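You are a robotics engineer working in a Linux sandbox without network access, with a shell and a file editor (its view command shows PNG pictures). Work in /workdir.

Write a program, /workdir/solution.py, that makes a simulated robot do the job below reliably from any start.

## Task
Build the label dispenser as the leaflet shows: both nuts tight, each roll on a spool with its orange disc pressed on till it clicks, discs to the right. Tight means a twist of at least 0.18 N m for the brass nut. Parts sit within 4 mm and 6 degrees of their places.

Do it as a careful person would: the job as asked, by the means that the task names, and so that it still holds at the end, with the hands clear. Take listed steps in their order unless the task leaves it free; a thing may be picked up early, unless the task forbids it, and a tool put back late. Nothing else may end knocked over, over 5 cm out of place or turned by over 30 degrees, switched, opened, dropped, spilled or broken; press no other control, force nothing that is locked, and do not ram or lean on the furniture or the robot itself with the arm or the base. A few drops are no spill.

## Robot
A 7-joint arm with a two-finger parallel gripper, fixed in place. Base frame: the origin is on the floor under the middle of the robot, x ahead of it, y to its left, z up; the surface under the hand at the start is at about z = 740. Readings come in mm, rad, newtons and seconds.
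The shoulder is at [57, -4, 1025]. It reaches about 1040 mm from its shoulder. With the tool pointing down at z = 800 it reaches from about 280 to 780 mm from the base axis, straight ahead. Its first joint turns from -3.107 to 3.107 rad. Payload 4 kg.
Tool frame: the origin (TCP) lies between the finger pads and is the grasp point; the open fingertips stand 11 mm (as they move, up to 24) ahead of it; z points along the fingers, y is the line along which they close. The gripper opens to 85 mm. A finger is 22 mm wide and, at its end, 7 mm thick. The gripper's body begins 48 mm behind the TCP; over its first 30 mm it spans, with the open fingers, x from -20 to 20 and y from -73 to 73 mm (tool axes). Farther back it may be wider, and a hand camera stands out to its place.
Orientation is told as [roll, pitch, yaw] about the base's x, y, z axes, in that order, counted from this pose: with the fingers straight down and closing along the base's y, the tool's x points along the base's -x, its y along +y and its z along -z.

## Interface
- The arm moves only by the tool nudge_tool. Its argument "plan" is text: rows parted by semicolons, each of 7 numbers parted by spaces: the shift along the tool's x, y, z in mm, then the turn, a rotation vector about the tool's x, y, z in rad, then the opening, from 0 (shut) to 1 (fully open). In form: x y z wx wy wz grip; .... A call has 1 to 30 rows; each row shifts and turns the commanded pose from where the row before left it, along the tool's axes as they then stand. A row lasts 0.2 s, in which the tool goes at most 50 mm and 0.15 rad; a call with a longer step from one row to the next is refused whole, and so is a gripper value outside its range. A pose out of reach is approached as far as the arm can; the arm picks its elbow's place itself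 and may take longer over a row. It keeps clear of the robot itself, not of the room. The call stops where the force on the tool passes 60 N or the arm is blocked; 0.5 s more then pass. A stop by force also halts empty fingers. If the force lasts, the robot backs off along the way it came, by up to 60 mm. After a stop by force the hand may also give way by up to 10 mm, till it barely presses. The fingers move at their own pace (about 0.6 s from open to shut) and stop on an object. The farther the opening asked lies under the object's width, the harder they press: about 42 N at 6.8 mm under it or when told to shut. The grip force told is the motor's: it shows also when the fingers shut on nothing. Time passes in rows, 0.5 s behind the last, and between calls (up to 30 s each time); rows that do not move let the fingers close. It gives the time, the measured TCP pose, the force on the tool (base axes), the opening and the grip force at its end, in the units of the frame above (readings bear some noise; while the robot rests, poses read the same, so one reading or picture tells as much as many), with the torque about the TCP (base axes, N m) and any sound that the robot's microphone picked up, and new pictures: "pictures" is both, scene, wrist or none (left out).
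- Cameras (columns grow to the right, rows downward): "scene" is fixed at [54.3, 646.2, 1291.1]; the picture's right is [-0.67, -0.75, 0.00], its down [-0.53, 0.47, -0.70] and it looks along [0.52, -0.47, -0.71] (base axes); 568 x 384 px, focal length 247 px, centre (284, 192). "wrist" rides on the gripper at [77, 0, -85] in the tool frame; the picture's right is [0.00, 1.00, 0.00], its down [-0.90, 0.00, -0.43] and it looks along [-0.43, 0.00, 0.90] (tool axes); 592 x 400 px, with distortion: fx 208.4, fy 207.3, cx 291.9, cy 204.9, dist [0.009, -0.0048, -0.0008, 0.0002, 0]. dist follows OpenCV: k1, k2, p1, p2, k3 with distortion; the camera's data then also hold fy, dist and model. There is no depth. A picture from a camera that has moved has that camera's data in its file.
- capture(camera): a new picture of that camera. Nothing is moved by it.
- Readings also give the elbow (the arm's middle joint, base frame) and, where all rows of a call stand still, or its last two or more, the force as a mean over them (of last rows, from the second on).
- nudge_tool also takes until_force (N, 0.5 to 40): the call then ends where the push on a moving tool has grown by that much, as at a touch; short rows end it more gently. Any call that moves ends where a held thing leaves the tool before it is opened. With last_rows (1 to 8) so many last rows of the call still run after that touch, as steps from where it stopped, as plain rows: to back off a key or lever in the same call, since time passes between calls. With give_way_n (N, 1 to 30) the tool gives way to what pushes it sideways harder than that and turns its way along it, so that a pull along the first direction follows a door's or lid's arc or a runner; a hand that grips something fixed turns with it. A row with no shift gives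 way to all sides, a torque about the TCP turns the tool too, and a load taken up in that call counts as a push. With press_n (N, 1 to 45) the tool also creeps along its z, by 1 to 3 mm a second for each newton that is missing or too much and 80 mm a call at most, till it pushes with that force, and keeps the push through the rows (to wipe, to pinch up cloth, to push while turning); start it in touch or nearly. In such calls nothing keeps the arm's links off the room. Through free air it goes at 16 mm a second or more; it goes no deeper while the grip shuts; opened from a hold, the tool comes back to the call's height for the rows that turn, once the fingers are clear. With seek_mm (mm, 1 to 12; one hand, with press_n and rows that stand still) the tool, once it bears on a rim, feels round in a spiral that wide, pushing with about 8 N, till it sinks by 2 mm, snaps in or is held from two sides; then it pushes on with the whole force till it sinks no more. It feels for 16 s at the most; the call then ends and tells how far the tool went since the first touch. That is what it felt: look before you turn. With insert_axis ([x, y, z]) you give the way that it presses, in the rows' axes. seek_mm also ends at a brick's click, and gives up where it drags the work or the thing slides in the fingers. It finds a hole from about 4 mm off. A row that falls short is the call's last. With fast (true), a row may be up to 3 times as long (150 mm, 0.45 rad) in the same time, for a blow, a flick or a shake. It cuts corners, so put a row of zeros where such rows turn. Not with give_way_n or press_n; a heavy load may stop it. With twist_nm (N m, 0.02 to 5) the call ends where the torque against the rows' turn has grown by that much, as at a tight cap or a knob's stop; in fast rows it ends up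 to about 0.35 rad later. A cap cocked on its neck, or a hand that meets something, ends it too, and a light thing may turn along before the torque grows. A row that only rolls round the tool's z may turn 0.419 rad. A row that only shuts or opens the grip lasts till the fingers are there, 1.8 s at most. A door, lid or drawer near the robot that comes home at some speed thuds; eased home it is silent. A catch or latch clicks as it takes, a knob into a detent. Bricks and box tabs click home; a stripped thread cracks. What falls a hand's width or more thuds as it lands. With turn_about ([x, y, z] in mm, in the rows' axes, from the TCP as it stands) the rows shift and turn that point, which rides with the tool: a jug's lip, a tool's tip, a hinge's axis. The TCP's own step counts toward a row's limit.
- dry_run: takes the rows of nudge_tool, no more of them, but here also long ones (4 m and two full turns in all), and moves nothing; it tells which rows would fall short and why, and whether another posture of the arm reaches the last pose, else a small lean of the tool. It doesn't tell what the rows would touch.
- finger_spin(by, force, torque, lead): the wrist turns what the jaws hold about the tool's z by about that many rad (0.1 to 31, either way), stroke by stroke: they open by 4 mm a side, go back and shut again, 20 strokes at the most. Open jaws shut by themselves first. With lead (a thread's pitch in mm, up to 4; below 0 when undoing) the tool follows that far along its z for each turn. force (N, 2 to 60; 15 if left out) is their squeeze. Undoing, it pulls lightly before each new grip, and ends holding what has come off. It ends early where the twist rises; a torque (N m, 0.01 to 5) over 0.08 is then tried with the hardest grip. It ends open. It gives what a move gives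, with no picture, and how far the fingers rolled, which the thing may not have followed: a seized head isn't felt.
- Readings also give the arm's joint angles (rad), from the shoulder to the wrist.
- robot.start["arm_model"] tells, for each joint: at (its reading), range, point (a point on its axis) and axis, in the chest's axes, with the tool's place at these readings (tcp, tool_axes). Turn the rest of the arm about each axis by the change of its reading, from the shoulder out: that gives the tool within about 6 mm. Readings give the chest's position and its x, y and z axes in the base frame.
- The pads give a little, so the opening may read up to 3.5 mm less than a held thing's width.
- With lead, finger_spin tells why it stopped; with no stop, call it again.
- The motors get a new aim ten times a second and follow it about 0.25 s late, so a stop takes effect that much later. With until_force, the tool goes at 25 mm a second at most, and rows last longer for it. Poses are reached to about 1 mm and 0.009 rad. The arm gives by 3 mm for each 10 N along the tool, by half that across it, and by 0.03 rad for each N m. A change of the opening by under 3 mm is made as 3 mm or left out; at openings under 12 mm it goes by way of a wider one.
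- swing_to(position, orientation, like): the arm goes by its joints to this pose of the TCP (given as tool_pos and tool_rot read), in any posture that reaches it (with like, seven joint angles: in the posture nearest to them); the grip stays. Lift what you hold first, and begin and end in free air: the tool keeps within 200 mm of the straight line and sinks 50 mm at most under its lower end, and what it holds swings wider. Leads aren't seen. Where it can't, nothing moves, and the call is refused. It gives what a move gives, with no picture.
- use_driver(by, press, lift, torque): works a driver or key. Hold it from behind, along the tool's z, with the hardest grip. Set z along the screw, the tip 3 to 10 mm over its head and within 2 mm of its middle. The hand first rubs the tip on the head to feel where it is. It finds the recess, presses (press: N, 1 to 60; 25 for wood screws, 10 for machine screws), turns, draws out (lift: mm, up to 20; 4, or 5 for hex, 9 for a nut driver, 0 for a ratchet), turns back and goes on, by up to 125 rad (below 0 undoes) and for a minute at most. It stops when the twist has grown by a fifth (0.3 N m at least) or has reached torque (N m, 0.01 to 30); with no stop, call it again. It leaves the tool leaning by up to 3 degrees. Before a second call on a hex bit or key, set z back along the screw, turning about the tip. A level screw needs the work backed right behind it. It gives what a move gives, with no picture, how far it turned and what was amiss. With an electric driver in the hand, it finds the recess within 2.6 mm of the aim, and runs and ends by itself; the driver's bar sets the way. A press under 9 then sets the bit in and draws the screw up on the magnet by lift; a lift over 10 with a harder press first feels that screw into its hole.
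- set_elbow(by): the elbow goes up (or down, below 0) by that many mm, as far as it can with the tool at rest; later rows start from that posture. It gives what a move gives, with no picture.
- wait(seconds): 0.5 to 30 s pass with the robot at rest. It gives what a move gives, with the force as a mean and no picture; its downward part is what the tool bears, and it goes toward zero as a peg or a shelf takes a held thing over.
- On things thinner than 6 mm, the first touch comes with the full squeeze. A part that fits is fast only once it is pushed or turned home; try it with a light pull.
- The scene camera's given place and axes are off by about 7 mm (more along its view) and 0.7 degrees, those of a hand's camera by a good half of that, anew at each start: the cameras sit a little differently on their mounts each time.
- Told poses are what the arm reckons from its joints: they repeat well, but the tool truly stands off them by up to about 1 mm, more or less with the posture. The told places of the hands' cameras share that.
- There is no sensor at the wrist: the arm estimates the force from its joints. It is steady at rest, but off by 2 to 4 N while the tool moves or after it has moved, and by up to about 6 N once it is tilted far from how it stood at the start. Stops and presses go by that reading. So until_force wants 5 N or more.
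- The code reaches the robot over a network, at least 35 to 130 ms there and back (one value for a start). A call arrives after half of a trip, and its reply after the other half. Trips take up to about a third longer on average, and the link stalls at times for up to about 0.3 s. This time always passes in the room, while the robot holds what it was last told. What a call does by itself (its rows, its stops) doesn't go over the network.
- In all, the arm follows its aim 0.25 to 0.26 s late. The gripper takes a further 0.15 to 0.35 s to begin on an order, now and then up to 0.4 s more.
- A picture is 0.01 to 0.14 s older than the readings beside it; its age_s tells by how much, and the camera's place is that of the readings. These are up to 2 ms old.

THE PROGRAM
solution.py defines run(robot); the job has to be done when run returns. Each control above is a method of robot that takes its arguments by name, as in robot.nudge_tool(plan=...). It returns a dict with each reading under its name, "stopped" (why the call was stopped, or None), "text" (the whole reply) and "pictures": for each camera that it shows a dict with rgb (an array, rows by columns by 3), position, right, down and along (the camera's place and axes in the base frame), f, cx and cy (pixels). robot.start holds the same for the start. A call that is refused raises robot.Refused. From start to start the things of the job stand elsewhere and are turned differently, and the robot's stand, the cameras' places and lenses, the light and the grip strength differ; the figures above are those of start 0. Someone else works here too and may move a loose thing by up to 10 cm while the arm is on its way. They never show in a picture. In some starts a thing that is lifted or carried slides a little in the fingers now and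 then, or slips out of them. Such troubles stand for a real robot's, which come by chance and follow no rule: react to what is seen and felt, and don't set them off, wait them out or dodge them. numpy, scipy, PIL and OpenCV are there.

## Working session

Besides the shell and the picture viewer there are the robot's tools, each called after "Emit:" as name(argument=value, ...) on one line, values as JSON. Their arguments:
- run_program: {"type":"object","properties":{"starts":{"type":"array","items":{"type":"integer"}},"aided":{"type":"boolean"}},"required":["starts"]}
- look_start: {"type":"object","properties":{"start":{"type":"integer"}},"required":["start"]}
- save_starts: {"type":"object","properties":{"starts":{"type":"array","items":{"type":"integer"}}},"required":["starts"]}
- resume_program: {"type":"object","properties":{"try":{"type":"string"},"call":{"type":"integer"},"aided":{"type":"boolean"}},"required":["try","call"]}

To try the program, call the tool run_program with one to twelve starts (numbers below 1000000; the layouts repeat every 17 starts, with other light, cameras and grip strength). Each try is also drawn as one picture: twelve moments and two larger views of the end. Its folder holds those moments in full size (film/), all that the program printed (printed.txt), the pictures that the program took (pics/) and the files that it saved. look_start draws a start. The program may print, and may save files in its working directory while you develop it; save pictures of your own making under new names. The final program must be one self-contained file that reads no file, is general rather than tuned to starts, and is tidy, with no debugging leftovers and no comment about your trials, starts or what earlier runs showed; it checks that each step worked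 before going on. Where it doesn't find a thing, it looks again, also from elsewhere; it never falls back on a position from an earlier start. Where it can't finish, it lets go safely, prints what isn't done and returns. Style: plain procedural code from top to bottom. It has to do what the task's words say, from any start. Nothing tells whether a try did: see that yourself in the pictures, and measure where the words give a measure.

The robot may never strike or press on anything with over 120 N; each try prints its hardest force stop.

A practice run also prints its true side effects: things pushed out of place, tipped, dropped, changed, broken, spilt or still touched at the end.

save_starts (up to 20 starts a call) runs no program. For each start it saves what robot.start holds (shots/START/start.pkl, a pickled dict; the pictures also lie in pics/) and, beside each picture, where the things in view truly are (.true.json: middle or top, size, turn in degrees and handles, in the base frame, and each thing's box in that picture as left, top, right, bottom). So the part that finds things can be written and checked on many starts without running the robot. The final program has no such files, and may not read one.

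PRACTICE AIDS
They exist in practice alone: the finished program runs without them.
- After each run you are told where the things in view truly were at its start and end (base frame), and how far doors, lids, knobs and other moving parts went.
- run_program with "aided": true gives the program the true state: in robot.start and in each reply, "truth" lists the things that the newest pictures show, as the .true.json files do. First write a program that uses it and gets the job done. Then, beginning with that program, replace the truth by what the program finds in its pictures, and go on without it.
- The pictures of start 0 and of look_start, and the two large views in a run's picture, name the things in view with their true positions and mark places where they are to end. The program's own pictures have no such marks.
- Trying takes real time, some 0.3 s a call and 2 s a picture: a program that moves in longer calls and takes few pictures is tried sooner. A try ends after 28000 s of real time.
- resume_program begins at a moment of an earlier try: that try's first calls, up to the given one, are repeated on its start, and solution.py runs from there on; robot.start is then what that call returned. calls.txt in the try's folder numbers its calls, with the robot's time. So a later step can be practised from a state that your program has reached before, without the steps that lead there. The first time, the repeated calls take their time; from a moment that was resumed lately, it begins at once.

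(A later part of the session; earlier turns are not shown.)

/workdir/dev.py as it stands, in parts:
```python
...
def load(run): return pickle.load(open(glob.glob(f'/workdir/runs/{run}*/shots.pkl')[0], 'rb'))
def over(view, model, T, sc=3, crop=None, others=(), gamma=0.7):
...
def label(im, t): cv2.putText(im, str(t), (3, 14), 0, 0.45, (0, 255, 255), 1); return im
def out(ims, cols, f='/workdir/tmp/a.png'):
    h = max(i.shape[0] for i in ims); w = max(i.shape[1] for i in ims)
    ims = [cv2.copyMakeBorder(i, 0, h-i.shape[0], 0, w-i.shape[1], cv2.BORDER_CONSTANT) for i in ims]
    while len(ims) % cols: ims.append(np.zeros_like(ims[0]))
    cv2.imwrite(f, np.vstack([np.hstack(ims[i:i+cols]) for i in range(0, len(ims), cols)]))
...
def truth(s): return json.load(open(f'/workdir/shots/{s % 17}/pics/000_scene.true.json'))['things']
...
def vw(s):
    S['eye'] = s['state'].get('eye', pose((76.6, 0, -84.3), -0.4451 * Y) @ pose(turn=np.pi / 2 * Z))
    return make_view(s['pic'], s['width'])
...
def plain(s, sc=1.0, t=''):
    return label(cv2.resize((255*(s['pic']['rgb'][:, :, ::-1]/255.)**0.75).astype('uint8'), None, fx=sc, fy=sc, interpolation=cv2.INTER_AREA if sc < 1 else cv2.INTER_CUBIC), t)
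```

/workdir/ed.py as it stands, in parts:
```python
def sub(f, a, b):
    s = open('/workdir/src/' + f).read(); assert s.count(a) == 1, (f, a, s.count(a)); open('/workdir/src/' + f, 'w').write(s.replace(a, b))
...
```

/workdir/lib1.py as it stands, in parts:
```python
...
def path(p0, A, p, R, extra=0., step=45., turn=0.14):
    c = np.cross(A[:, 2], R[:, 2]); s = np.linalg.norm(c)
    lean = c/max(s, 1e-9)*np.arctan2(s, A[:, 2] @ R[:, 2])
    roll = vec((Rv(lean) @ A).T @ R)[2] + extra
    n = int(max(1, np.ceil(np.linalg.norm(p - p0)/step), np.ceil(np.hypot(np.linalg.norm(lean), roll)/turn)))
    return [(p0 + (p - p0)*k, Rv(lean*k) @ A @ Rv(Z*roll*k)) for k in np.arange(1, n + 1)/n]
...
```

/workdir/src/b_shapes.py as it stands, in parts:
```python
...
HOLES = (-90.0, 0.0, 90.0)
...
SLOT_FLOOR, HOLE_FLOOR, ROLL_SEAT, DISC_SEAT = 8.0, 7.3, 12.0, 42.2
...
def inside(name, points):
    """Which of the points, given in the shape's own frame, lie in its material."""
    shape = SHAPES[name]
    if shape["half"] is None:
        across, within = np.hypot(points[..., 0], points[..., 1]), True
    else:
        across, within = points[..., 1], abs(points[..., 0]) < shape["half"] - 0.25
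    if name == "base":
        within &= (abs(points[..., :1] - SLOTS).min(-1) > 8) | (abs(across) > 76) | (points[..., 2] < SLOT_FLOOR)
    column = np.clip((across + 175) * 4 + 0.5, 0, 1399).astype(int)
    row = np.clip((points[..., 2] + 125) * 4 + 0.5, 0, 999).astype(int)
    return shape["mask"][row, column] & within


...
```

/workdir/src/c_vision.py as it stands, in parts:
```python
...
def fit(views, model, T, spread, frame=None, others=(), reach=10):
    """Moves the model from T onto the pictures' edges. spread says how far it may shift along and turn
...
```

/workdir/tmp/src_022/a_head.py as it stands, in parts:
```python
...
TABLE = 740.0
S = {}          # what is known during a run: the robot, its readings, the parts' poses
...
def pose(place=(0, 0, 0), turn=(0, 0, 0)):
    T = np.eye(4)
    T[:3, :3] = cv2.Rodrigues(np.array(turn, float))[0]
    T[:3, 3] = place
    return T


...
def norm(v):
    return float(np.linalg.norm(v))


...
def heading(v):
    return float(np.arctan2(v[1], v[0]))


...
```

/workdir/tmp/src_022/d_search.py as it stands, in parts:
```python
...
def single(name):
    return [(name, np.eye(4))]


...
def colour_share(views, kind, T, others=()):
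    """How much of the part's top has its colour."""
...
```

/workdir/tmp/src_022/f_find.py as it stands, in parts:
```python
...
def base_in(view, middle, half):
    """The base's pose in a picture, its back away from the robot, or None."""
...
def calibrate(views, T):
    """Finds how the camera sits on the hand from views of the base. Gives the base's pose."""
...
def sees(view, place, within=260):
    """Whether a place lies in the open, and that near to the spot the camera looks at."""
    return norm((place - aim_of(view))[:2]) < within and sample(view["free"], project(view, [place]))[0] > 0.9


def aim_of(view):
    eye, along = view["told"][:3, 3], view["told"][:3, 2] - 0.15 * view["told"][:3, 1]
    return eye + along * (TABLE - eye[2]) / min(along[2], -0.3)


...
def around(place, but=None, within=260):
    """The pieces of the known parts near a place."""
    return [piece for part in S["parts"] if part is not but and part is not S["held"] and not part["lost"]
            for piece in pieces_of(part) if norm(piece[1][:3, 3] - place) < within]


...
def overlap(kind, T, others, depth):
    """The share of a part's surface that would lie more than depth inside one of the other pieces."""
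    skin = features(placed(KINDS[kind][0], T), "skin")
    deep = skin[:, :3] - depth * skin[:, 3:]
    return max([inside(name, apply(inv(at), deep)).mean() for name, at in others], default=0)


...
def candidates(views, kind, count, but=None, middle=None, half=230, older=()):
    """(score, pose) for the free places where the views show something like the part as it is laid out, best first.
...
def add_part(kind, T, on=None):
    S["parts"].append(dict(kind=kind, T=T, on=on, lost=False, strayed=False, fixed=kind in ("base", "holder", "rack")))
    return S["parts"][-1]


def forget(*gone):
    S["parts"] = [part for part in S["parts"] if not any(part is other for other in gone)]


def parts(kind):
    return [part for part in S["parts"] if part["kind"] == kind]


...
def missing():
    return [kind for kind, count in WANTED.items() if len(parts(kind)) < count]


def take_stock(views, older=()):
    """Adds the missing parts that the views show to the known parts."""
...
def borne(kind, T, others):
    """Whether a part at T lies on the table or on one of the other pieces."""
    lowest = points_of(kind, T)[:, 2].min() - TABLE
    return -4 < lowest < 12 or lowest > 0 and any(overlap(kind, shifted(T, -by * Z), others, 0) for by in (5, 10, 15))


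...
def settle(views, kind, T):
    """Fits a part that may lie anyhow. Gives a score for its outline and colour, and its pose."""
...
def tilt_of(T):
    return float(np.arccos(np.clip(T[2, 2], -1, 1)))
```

```bash
cd /workdir && cat >> dev.py <<'EOF'
def pics(run, start):
    """the wrist pictures of a try without logs"""
    o = []
    for f in sorted(glob.glob(f'/workdir/runs/{int(run):03d}_start{start}/pics/*_wrist.png'), key=lambda f: int(os.path.basename(f).split('_')[0])):
        p = json.load(open(f[:-4] + '.json')); p['rgb'] = cv2.imread(f)[:, :, ::-1].copy(); o.append(dict(pic=p, width=85.0, state={}, name=os.path.basename(f)))
    return o
def resurvey(run, start, extra=True, verbose=True):
    P = pics(run, start)
    S.clear(); S.update(mount=np.eye(4), held=None, parts=[], shoulder=np.array([57., -4, 1025]))
    views = [vw(p) for p in P[1:9]]
    b = [x for x in truth(start) if 'base' in x['name']][0]
    B = base_in(views[0], np.array(b['centre'], float), 120)
    S['base'] = add_part('base', calibrate(views, pose((*B[:2, 3], TABLE), heading(B[:3, 0]) * Z)))
    return P, views
def tr(*a): pass
EOF
cat > t38.py <<'EOF'
from dev import *
import sys
P, views = resurvey(23, int(sys.argv[1]))
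take_stock(views)
print('missing', missing())
for p in parts('spool'): print(p['T'][:3, 3], np.degrees(tilt_of(p['T'])))
sp = parts('spool'); forget(*sp)
for s, T in candidates(views, 'spool', 3)[:14]: print(round(s, 2), T[:3, 3], round(np.degrees(tilt_of(T))))
ims = []
for p in sp:
    near = sorted([v for v in views if sees(v, p['T'][:3, 3])], key=lambda v: norm(aim_of(v) - p['T'][:3, 3]))[:4]
    ims += [over(v, single('spool'), p['T'], 3, 330) for v in near] + [np.zeros((330, 330, 3), 'uint8')] * (4 - len(near))
out(ims, 4)
EOF
python t38.py 101
```

```text
found red roll [614.74  78.85 740.     0.  ] 0.82
found yellow roll [691.18 231.3  740.     0.  ] 0.69
found blue roll [519.15 -12.52 740.     0.  ] 0.91
found disc [146.7  466.27 740.     0.  ] 0.72
found disc [ 86.89 540.94 740.     0.  ] 0.71
found disc [363.22 159.21 740.     0.  ] 0.64
found nut [ 70.65 434.37 740.     0.  ] 0.58
found nut [  5.45 501.43 740.     0.  ] 0.55
found spool [637.27 298.34 752.98  -0.09] 0.58
found spool [563.73 242.54 747.3   -0.  ] 0.54
found spool [492.41 187.68 747.48   0.  ] 0.5
found holder [563.34 242.53 740.    37.59] 0.51
found plate [210.42 694.92 740.   -48.26] 0.57
found plate [235.89 660.63 740.   -45.4 ] 0.56
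found plate [253.54 612.54 740.   -39.92] 0.55
found plate [266.82 555.81 740.   -36.55] 0.48
found bar [298.44 331.51 740.   132.11] 0.78
found rubber rod [205.2  278.69 757.   133.43] 0.61
missing []
[637.27 298.34 752.98] 4.012086835804579
[563.73 242.54 747.3 ] 0.6150217704789169
[492.41 187.68 747.48] 0.5371771380282251
0.29 [-13.19 261.6  747.49] 8
0.19 [205.2  183.73 742.91] 14
0.18 [198.31 193.64 739.92] 5
0.15 [ 21.11 253.34 739.6 ] 3
0.13 [139.46 192.79 748.98] 16
0.12 [236.04 822.05 744.1 ] 14
0.11 [172.7  217.1  741.69] 9
0.08 [856.17 229.59 743.65] 26
```

View /workdir/tmp/a.png

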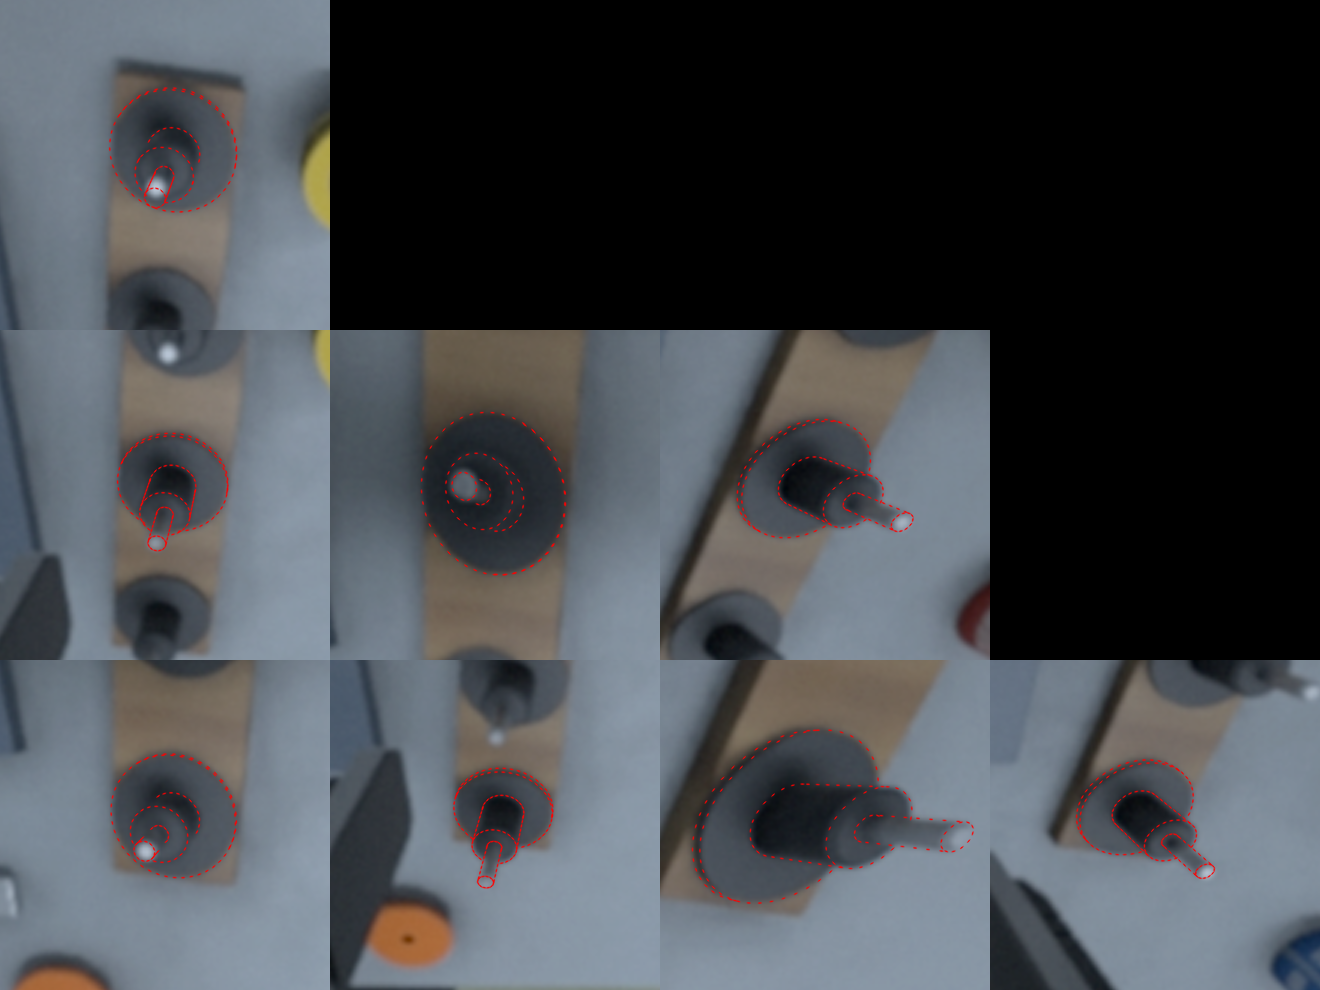

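```bash
cd /workdir && cat > t39.py <<'EOF'
from dev import *
import sys, pickle
st = int(sys.argv[1])
P, views = resurvey(23, st)
take_stock(views)
pickle.dump(S, open(f'tmp/S{st}.pkl', 'wb'))
N = int(sys.argv[2])
out([plain(p, 0.5, f'{i} {p["name"]}') for i, p in list(enumerate(P))[-N:]], 6)
EOF
python t39.py 101 30 > /dev/null; cp tmp/a.png tmp/b.png;  python t39.py 106 54 | grep -i "spool\|holder"
```

```text
found spool [652.7  236.09 747.83   0.  ] 0.62
found spool [551.17  75.54 743.88   2.44] 0.58
found spool [619.23 136.53 744.39   0.02] 0.5
found holder [590.16 171.24 740.    46.02] 0.78
```

View /workdir/tmp/b.png

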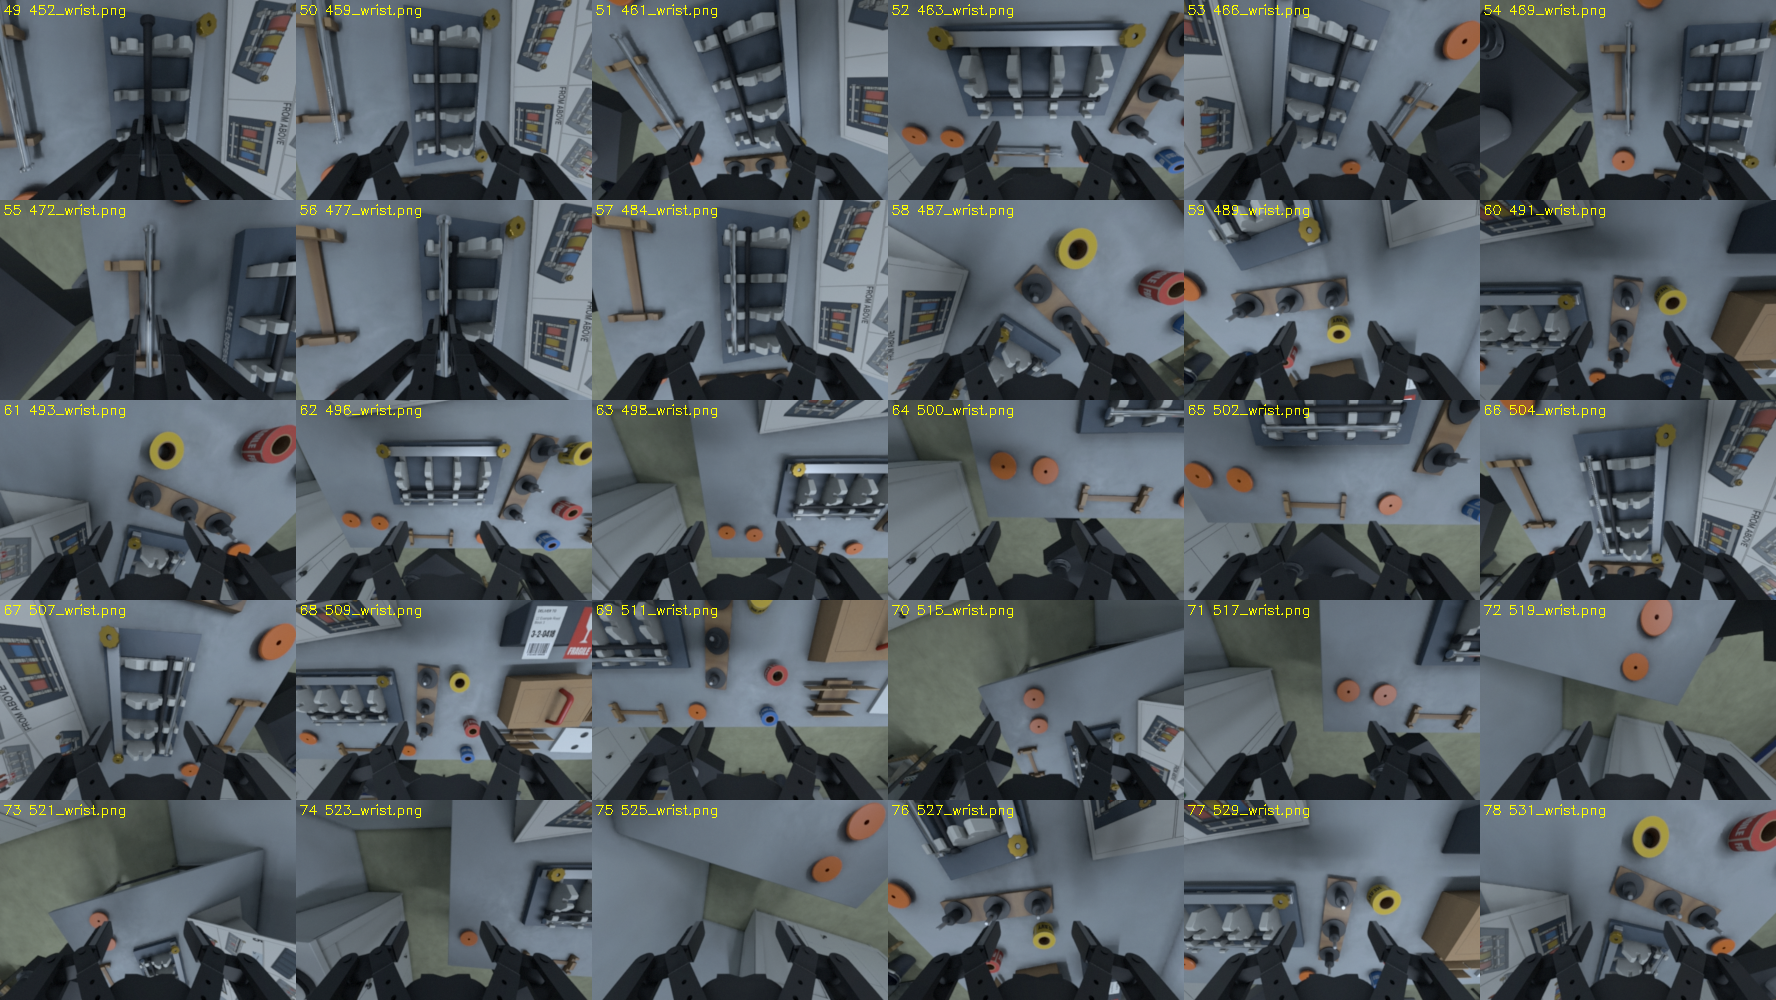

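View /workdir/tmp/a.png

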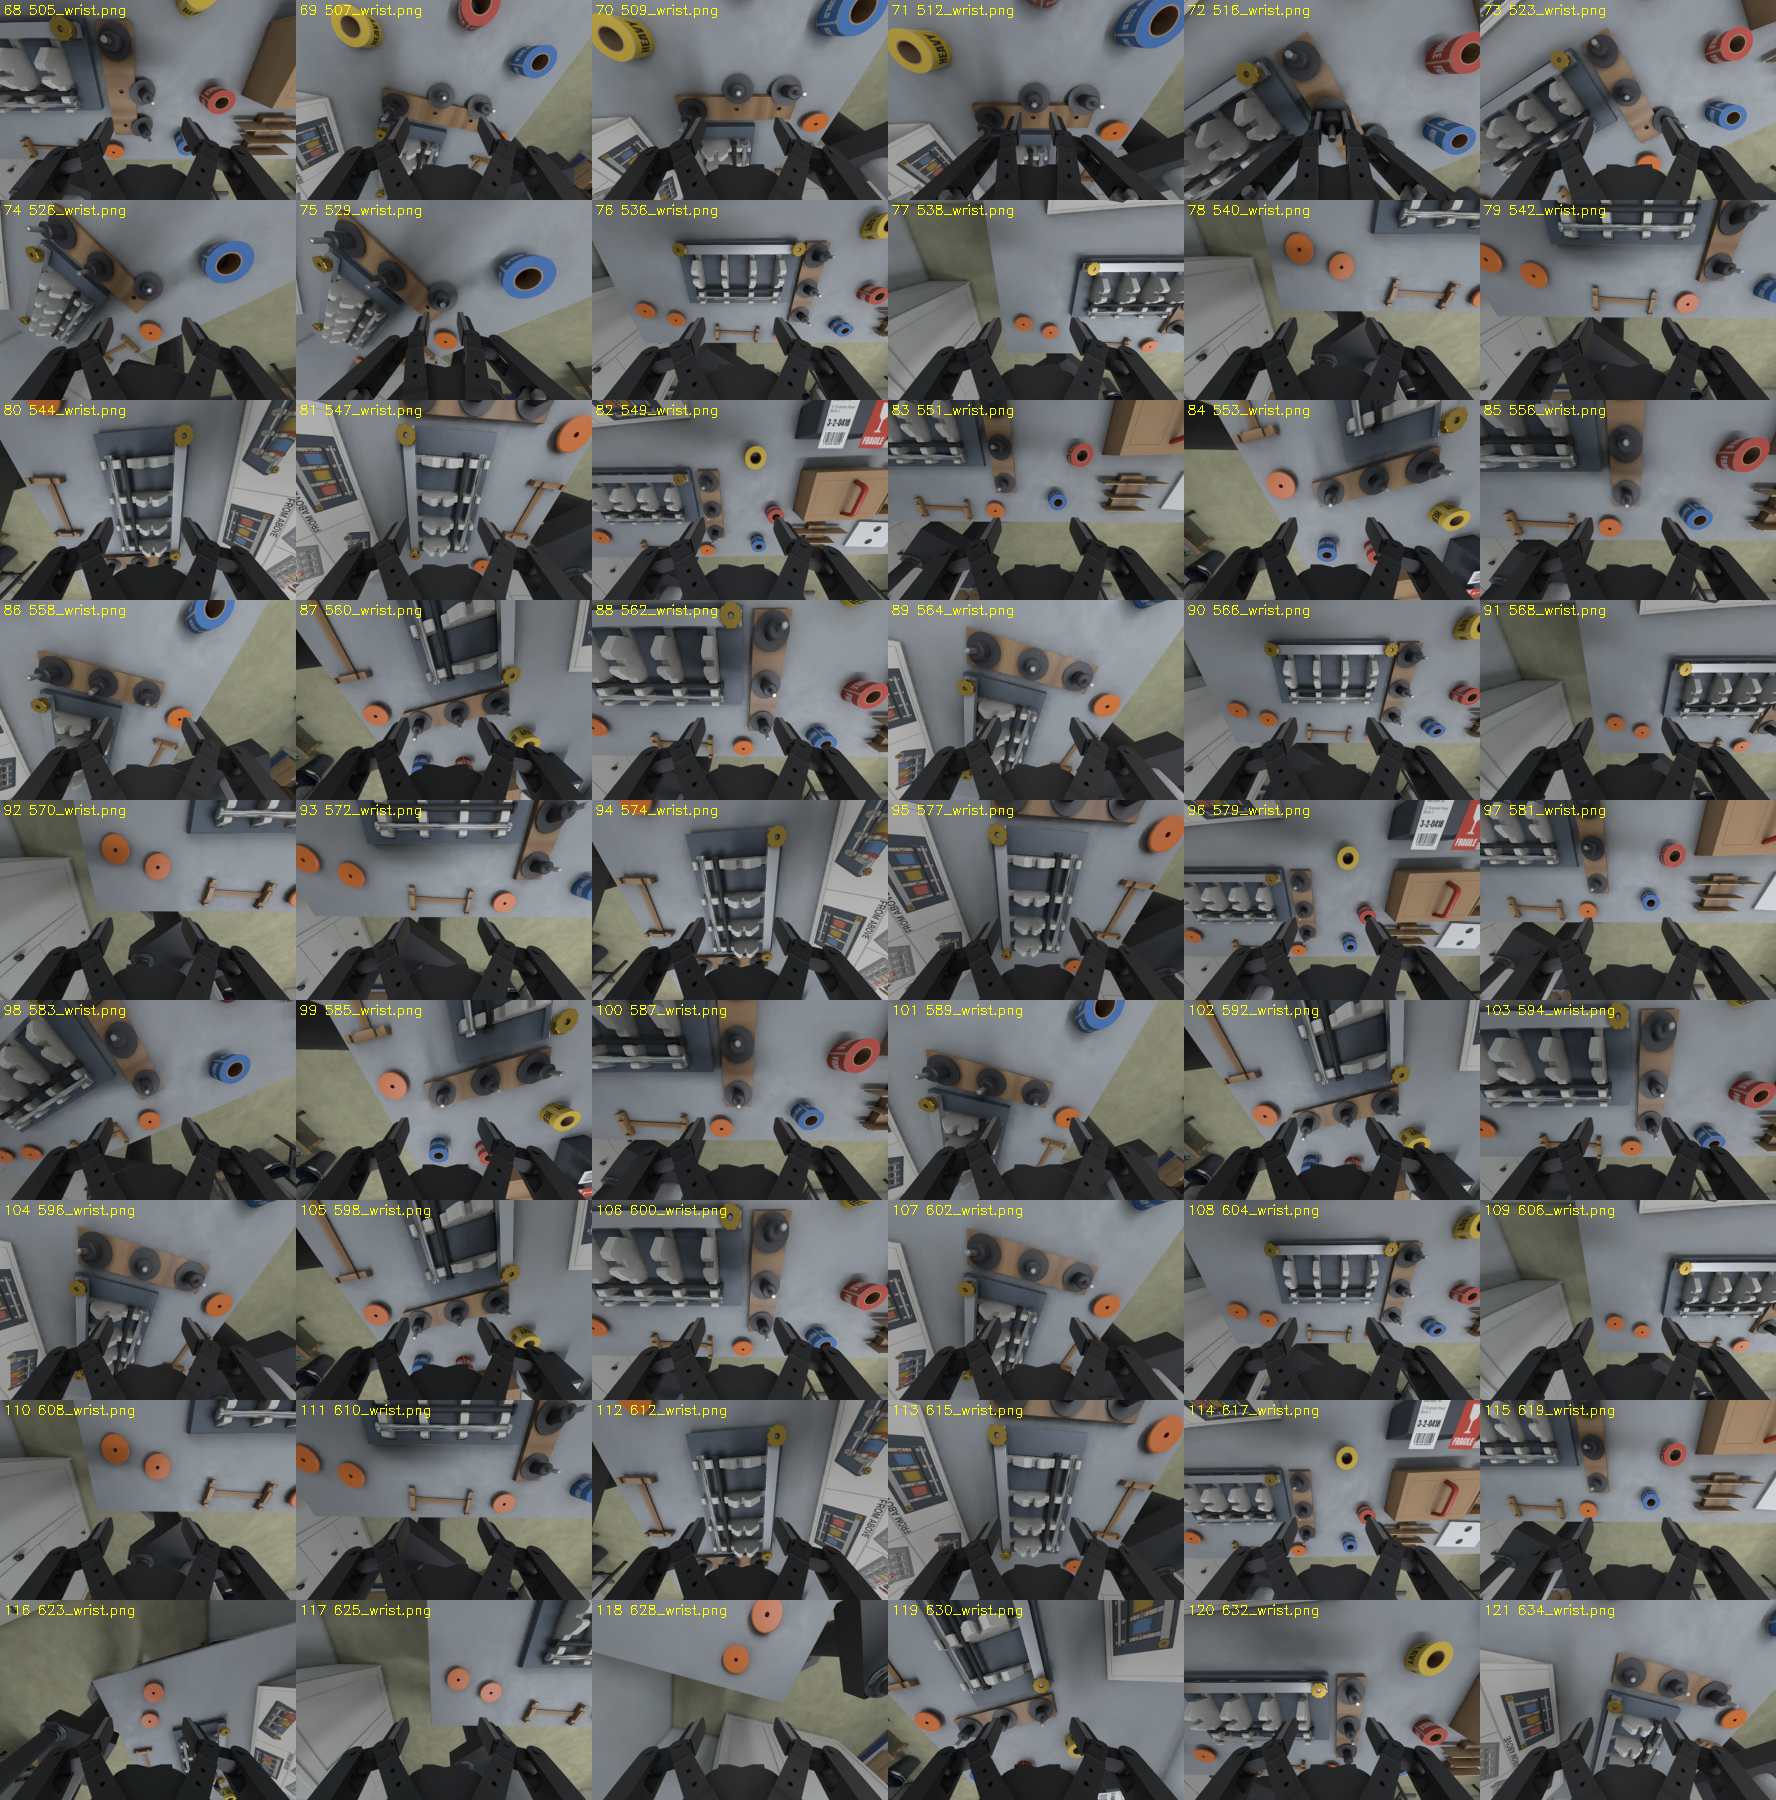

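```bash
cd /workdir && cat > t40.py <<'EOF'
from dev import *
import sys, pickle
for st, idx, near in ((101, (59, 60, 61), (636, 298)), (106, (84, 85, 86), (528, 106))):
    P = pics(23, st); S.clear(); S.update(pickle.load(open(f'tmp/S{st}.pkl', 'rb')))
    views = [vw(P[i]) for i in idx]
    H = parts('holder')[0]
    sp = min(parts('spool'), key=lambda p: norm(p['T'][:2, 3] - near)); sp['lost'] = True
    if st == 106: forget(*[p for p in parts('spool') if p['T'][1, 3] < 150])
    for T0 in (sp['T'], pose((*near, 747.3))):
        s, T = settle(views, 'spool', T0)
        o = around(T[:3, 3])
        print(st, round(s, 2), T[:3, 3], round(np.degrees(tilt_of(T))), 'overlap', overlap('spool', T, o, 2.5), 'borne', borne('spool', T, o), fit(views, single('spool'), T, (0,)*6, others=o)[1], colour_share(views, 'spool', T, o))
EOF
python t40.py
```

```text
101 0.0 [635.26 297.39 747.37] 0 overlap 0.0743801652892562 borne True 0.5985748218527316 0.8524349331855774
101 0.0 [635.26 297.38 747.37] 0 overlap 0.0743801652892562 borne True 0.5961995249406176 0.8523656129837036
106 0.01 [555.85  80.74 742.27] 19 overlap 0.013774104683195593 borne True 0.0654911838790932 0.19922615587711334
106 0.0 [528.38 105.93 747.15] 0 overlap 0.0743801652892562 borne True 0.6947115384615384 0.8987033367156982
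```

```bash
cd /workdir && python - <<'EOF'
import glob, re, numpy as np
rows=[]
for f in sorted(glob.glob('runs/02[0-2]_start*/log.txt')+glob.glob('runs/01[5-9]_start*/log.txt')):
    t=open(f).read()
    h=[float(x) for x in re.findall(r'^holding (-?[\d.]+)',t,re.M)]
    g=[float(m.group(2)) for m in re.finditer(r"holding_twist 1 .* w ([\d.]+) ([\d.]+) q",t) if float(m.group(1))<34]
    s=[float(x) for x in re.findall(r'^stroke (-?[\d.]+)',t,re.M)]
    if h and g: rows.append((np.median(g), f[5:17], np.mean(h), h))
for r in sorted(rows): print(r[0], r[1], round(r[2],2), r[3])
EOF
grep -n "twists" runs/022_start60/log.txt | cut -c1-120
```

```text
25.75 021_start46/ 0.3 [0.29, 0.23, 0.37, 0.25, 0.31, 0.38]
26.7 022_start52/ 0.31 [0.25, 0.2, 0.3, 0.38, 0.37, 0.34]
26.8 021_start40/ 0.26 [0.27, 0.26, 0.25, 0.21, 0.29, 0.31]
27.7 021_start38/ 0.33 [0.3, 0.26, 0.37, 0.33, 0.37, 0.34]
27.7 021_start42/ 0.31 [0.34, 0.25, 0.32, 0.31, 0.34, 0.28]
27.75 022_start63/ 0.27 [0.16, 0.27, 0.26, 0.3, 0.21, 0.34, 0.33]
28.7 022_start51/ 0.33 [0.42, 0.27, 0.33, 0.39, 0.34, 0.25]
28.75 022_start45/ 0.35 [0.3, 0.37, 0.44, 0.39, 0.36, 0.25]
28.9 020_start44/ 0.31 [0.25, 0.3, 0.35, 0.4, 0.27, 0.28]
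28.9 021_start45/ 0.32 [0.2, 0.32, 0.31, 0.45, 0.34, 0.33]
29.7 021_start47/ 0.27 [0.22, 0.23, 0.23, 0.45, 0.24, 0.27]
29.8 021_start39/ 0.3 [0.28, 0.3, 0.33, 0.35, 0.27, 0.27]
30.7 020_start36/ 0.3 [0.15, 0.39, 0.28, 0.35, 0.3, 0.35, 0.25]
30.7 022_start49/ 0.34 [0.38, 0.32, 0.32, 0.32, 0.31, 0.39]
31.7 021_start35/ 0.3 [0.25, 0.25, 0.33, 0.35, 0.32, 0.28]
31.8 017_start24/ 0.22 [0.03, 0.01, 0.06, 0.34, 0.34, 0.3, 0.35, 0.36]
31.8 022_start55/ 0.31 [0.33, 0.3, 0.38, 0.28, 0.25, 0.3]
32.7 022_start58/ 0.31 [0.28, 0.47, 0.3, 0.12, 0.28, 0.42, 0.4, 0.19]
33.75 021_start41/ 0.31 [0.3, 0.33, 0.26, 0.32, 0.31, 0.32]
34.650000000000006 018_start27/ 0.35 [0.35, 0.34, 0.37]
34.75 022_start50/ 0.35 [0.3, 0.54, 0.4, 0.39, 0.2, 0.27]
34.75 022_start60/ 0.24 [0.25, 0.37, 0.07, 0.27, 0.2, 0.19, 0.3]
35.8 022_start70/ 0.35 [0.37, 0.33, 0.33, 0.32, 0.35, 0.38]
37.7 022_start61/ 0.36 [0.31, 0.35, 0.4, 0.33, 0.48, 0.28]
37.8 021_start43/ 0.36 [0.39, 0.29, 0.42, 0.37, 0.4, 0.32]
37.8 022_start43/ 0.43 [0.39, 0.36, 0.44, 0.46, 0.43, 0.5]
40.8 018_start19/ 0.12 [0.1, -0.04, -0.02, 0.08, -0.12, 0.07, 0.38, 0.09, 0.2, 0.43]
41.75 021_start37/ 0.46 [0.45, 0.51, 0.48, 0.44, 0.46, 0.41]
42.650000000000006 021_start48/ 0.52 [0.44, 0.47, 0.56, 0.48, 0.58, 0.56]
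42.75 018_start26/ 0.26 [0.01, 0.42, 0.28, 0.31]
377:twists 39.0 [0.02 0.21 0.18 0.03 0.18 0.06 0.19 0.22]
388:twists 0 [0.35 0.36 0.26 0.24 0.18 0.24 0.47 0.55]
401:twists 39.0 [-0.11 -0.06  0.09  0.02  0.2   0.23 -0.01 -0.06]
412:twists 0 [ 0.43  0.64  0.44 -0.01  0.11 -0.09  0.55  0.29]
442:twists 39.0 [ 0.07  0.14  0.23 -0.06  0.11  0.03  0.   -0.09]
453:twists 0 [0.18 0.15 0.09 0.15 0.32 0.17 0.18 0.16]
470:twists 39.0 [-0.17  0.11  0.02  0.09  0.07 -0.07  0.07  0.14]
481:twists 0 [0.27 0.23 0.06 0.29 0.52 0.23 0.33 0.27]
494:twists 39.0 [0.15 0.11 0.17 0.07 0.03 0.1  0.04 0.14]
505:twists 0 [ 0.14  0.17 -0.01  0.23  0.48  0.35  0.21  0.12]
529:twists 39.0 [0.11 0.21 0.06 0.13 0.02 0.1  0.06 0.24]
540:twists 0 [ 0.18  0.48  0.12  0.19 -0.02  0.02  0.42  0.26]
553:twists 39.0 [-0.02  0.01 -0.02 -0.01  0.17  0.22  0.09  0.15]
564:twists 0 [0.13 0.41 0.19 0.22 0.25 0.06 0.45 0.57]
```

```bash
cd /workdir && cat > tmp/e.py <<'EOF'
from ed import *
sub('b_shapes.py', '''(points[..., 2] < SLOT_FLOOR)
''', '''(points[..., 2] < SLOT_FLOOR)
    if name == "holder":
        within &= np.hypot(abs(points[..., :1] - HOLES).min(-1), across) > 7
''')
EOF
PYTHONPATH=. python tmp/e.py && python t40.py && python - <<'EOF'
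from dev import *
P = pics(23, 109)
print(len(P))
out([plain(p, 0.42, f'{i} {p["name"]}') for i, p in list(enumerate(P))[28:91]], 7)
EOF
```

```text
101 0.51 [635.26 297.39 747.37] 0 overlap 0.0 borne True 0.5985748218527316 0.8524349331855774
101 0.51 [635.26 297.38 747.37] 0 overlap 0.0 borne True 0.5961995249406176 0.8523656129837036
106 0.01 [555.85  80.74 742.27] 19 overlap 0.013774104683195593 borne True 0.0654911838790932 0.19922615587711334
106 0.62 [528.38 105.93 747.15] 0 overlap 0.0 borne True 0.6947115384615384 0.8987033367156982
176
```

View /workdir/tmp/a.png

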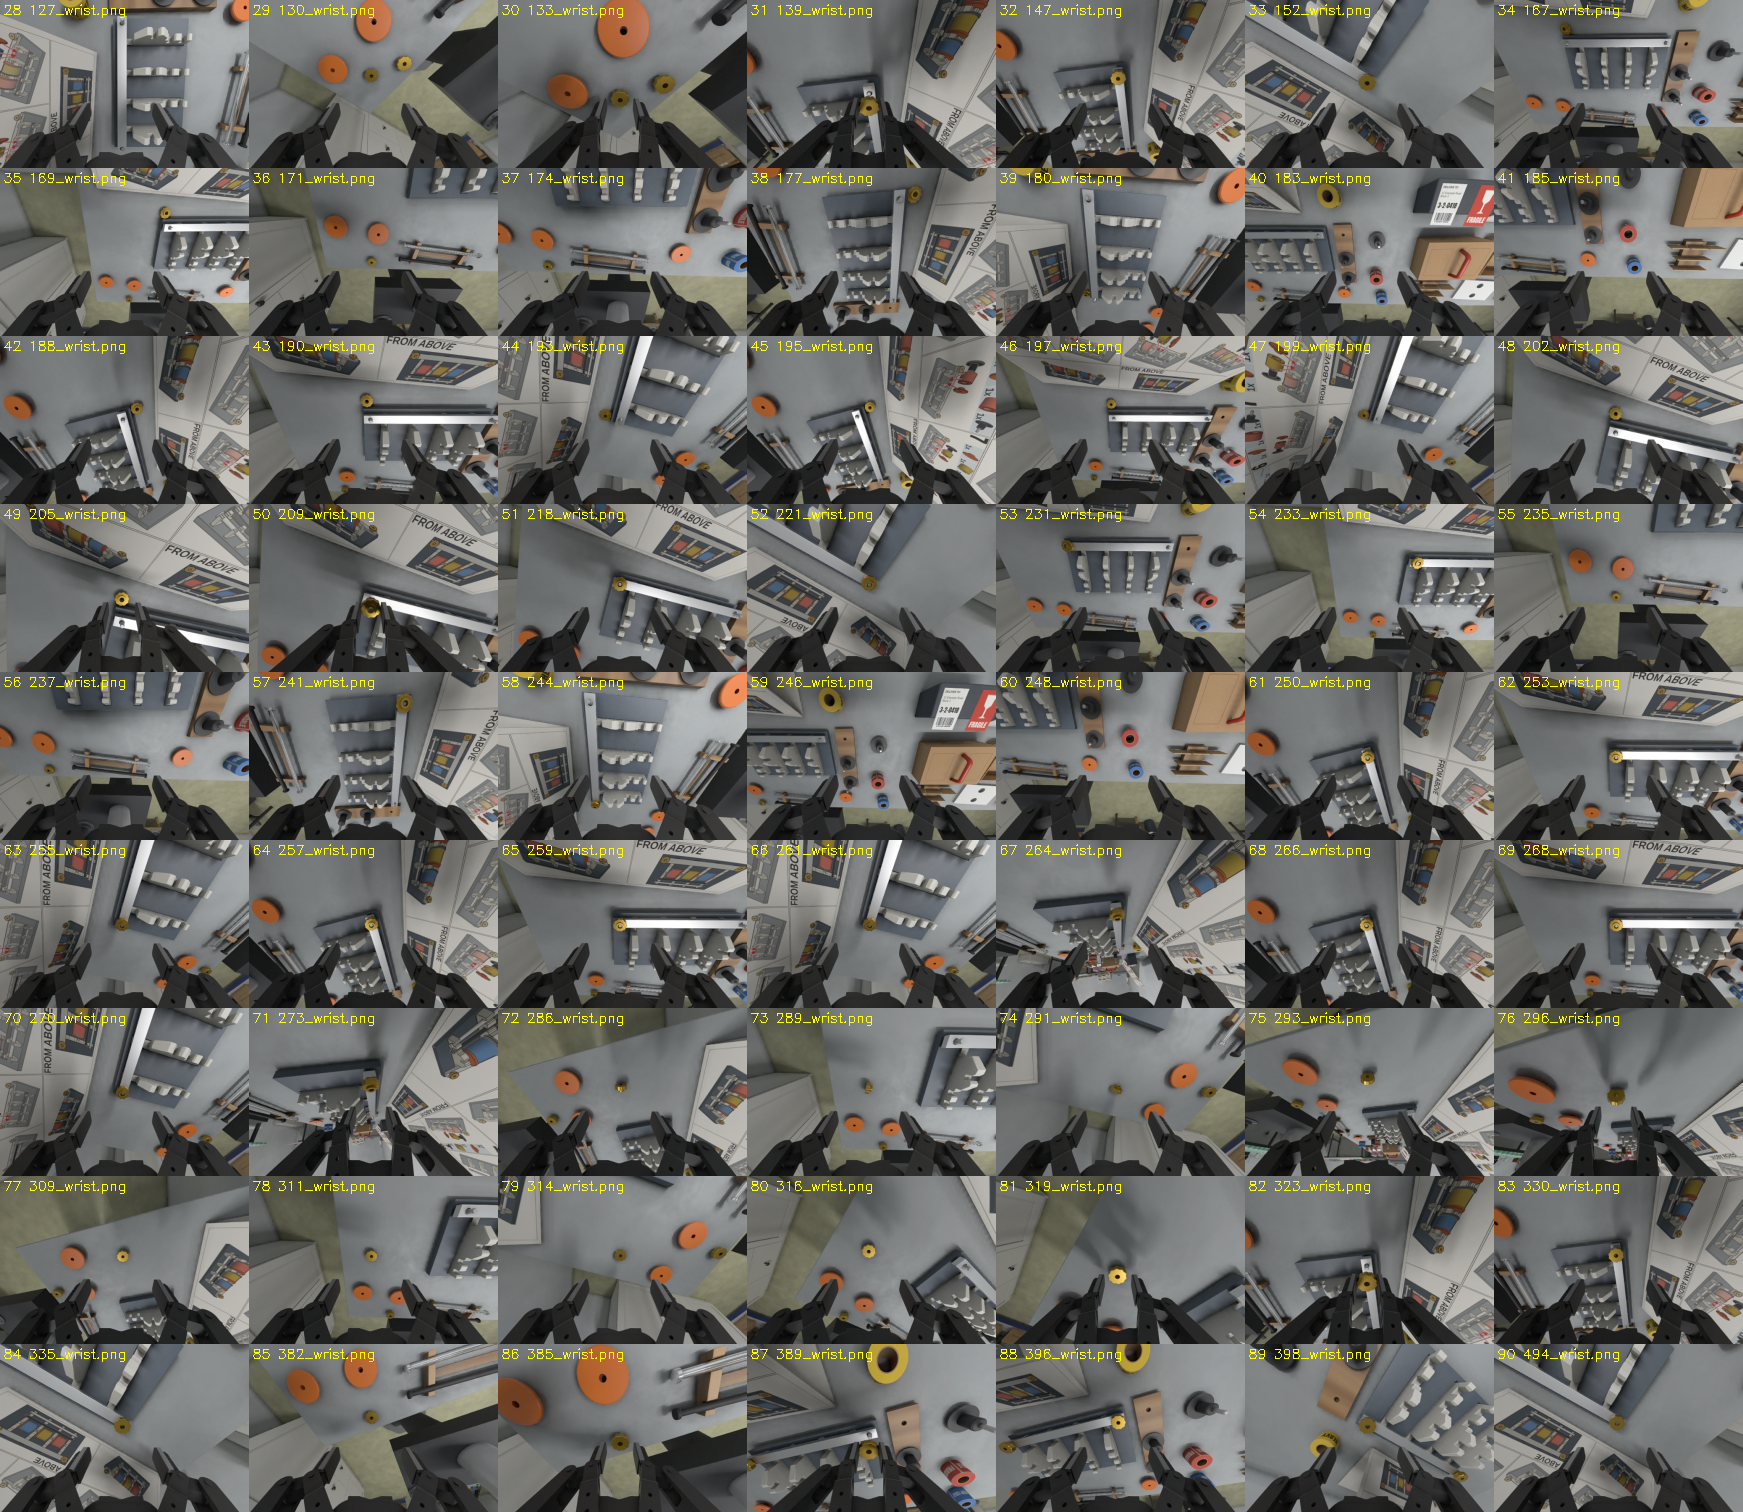

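```bash
cd /workdir && sed -n '120,160p' runs/023_start109/calls.txt | tr '\n' ';'; python - <<'EOF'
from dev import *
P = pics(23, 109)
ims=[]
for i,c in ((30,(296,235)),(31,(296,250)),(32,(290,190)),(33,(290,195)),(34,(100,70)),(38,(400,60)),(42,(325,170)),(48,(290,190)),(49,(290,230)),(50,(290,240)),(51,(290,190)),(52,(290,190))):
    im=(255*(P[i]['pic']['rgb'][:,:,::-1]/255.)**0.7).astype('uint8'); x,y=c
    ims.append(label(cv2.resize(im[max(y-55,0):y+55,x-55:x+55],None,fx=4,fy=4,interpolation=cv2.INTER_CUBIC),i))
out(ims,4)
EOF
```

```text
120 217.8 s nudge_tool;121 219.0 s nudge_tool;122 219.9 s nudge_tool;123 221.3 s nudge_tool;124 221.3 s capture;125 228.0 s nudge_tool;126 229.3 s nudge_tool;127 231.0 s set_elbow;128 231.1 s capture;129 232.6 s nudge_tool;130 233.6 s nudge_tool;131 235.7 s nudge_tool;132 239.2 s nudge_tool;133 242.9 s nudge_tool;134 246.8 s nudge_tool;135 250.4 s nudge_tool;136 254.3 s nudge_tool;137 257.9 s nudge_tool;138 259.3 s nudge_tool;139 260.4 s nudge_tool;140 265.4 s nudge_tool;141 265.4 s capture;142 267.8 s nudge_tool;143 267.8 s capture;144 270.0 s nudge_tool;145 270.0 s capture;146 272.4 s nudge_tool;147 272.4 s capture;148 275.8 s nudge_tool;149 277.8 s set_elbow;150 277.9 s capture;151 283.6 s nudge_tool;152 285.5 s set_elbow;153 285.6 s capture;154 288.9 s nudge_tool;155 288.9 s capture;156 290.9 s nudge_tool;157 290.9 s capture;158 296.7 s nudge_tool;159 298.1 s set_elbow;160 298.2 s capture;
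```

View /workdir/tmp/a.png

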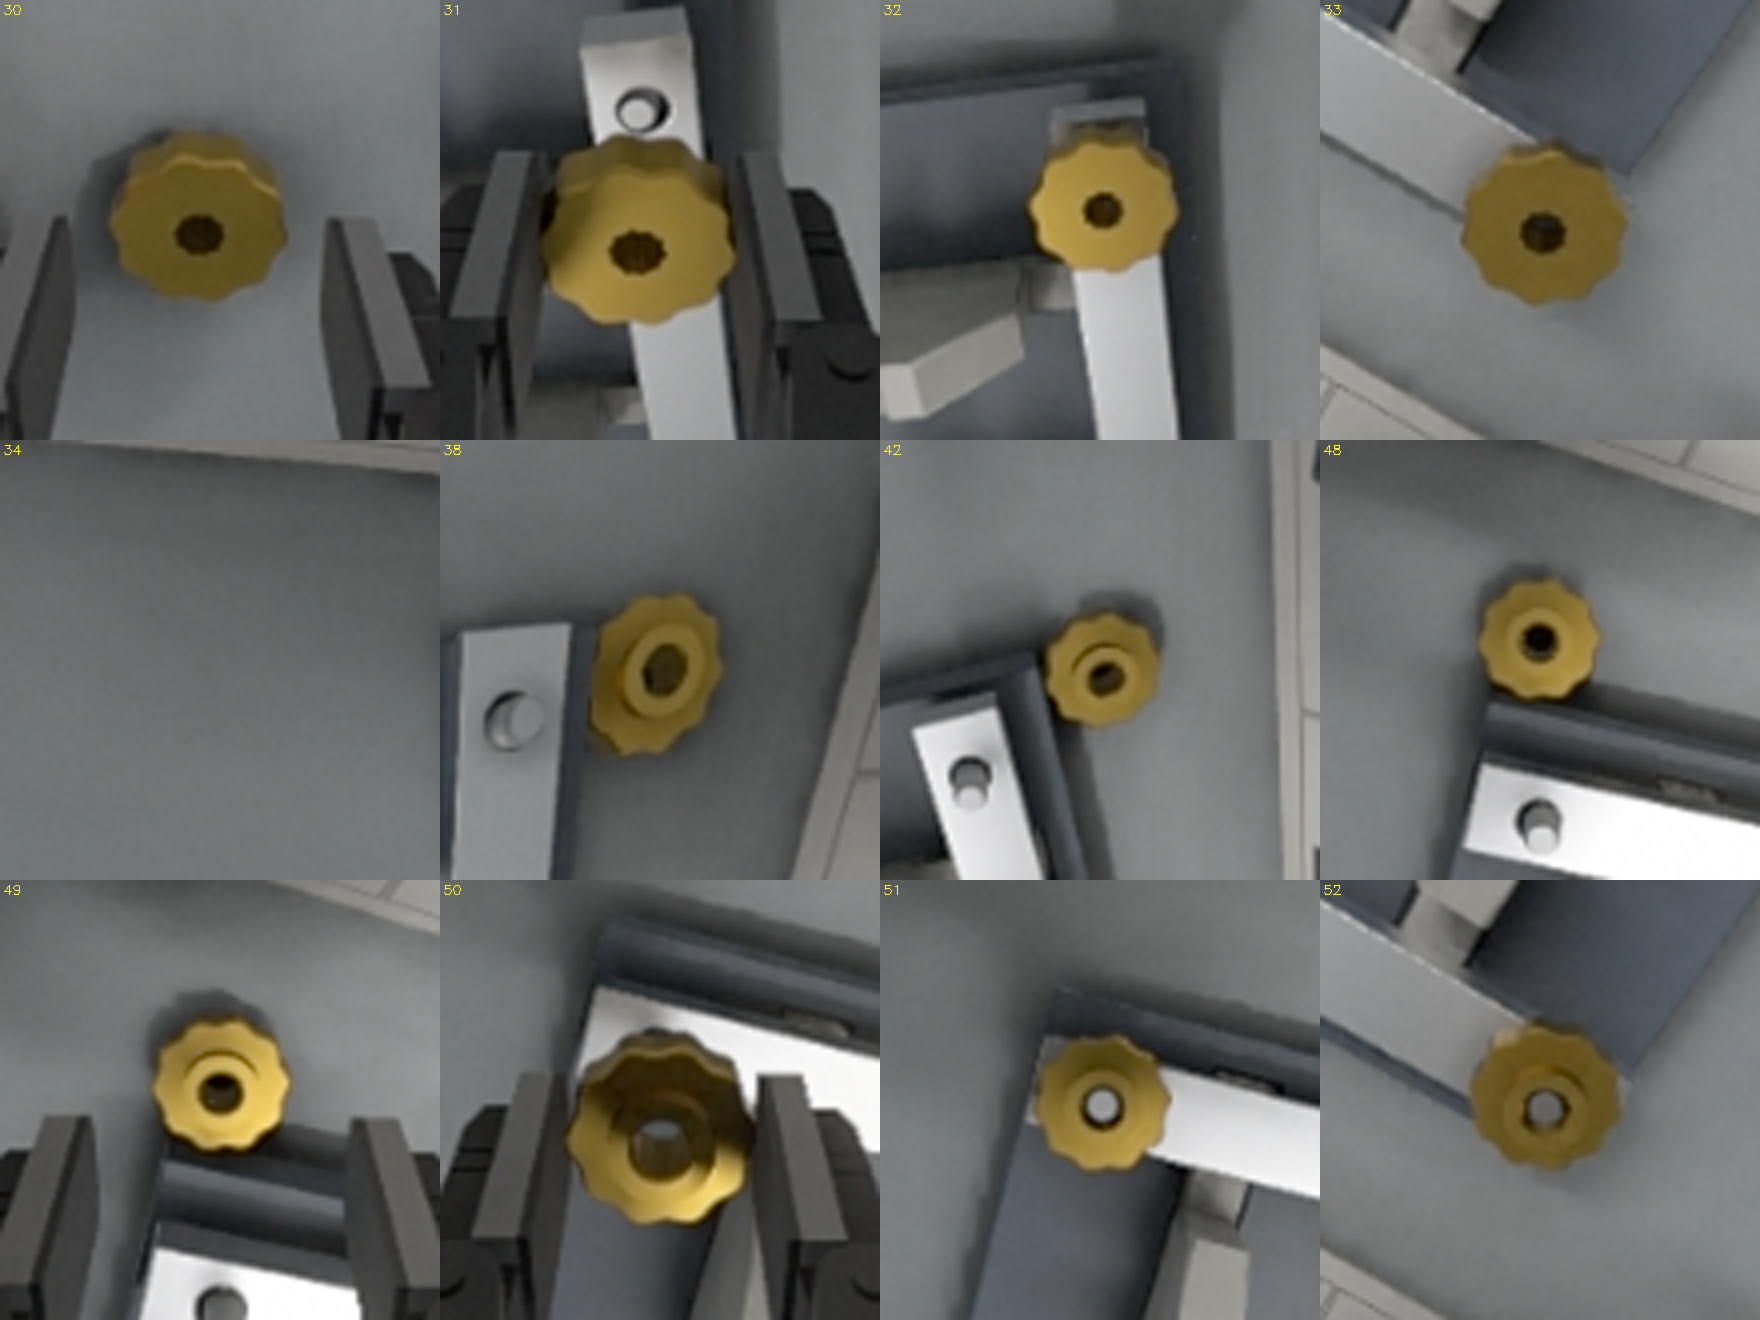

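```bash
cd /workdir && python - <<'EOF'
from dev import *
P = pics(23, 103); print(len(P))
ims=[plain(p, 0.42, f'{i} {p["name"]}') for i, p in list(enumerate(P))[46:67]]
P = pics(23, 109)
ims+=[plain(p, 0.42, f'{i} {p["name"]}') for i, p in list(enumerate(P))[114:149]]
out(ims, 7)
EOF
```

```text
115
```

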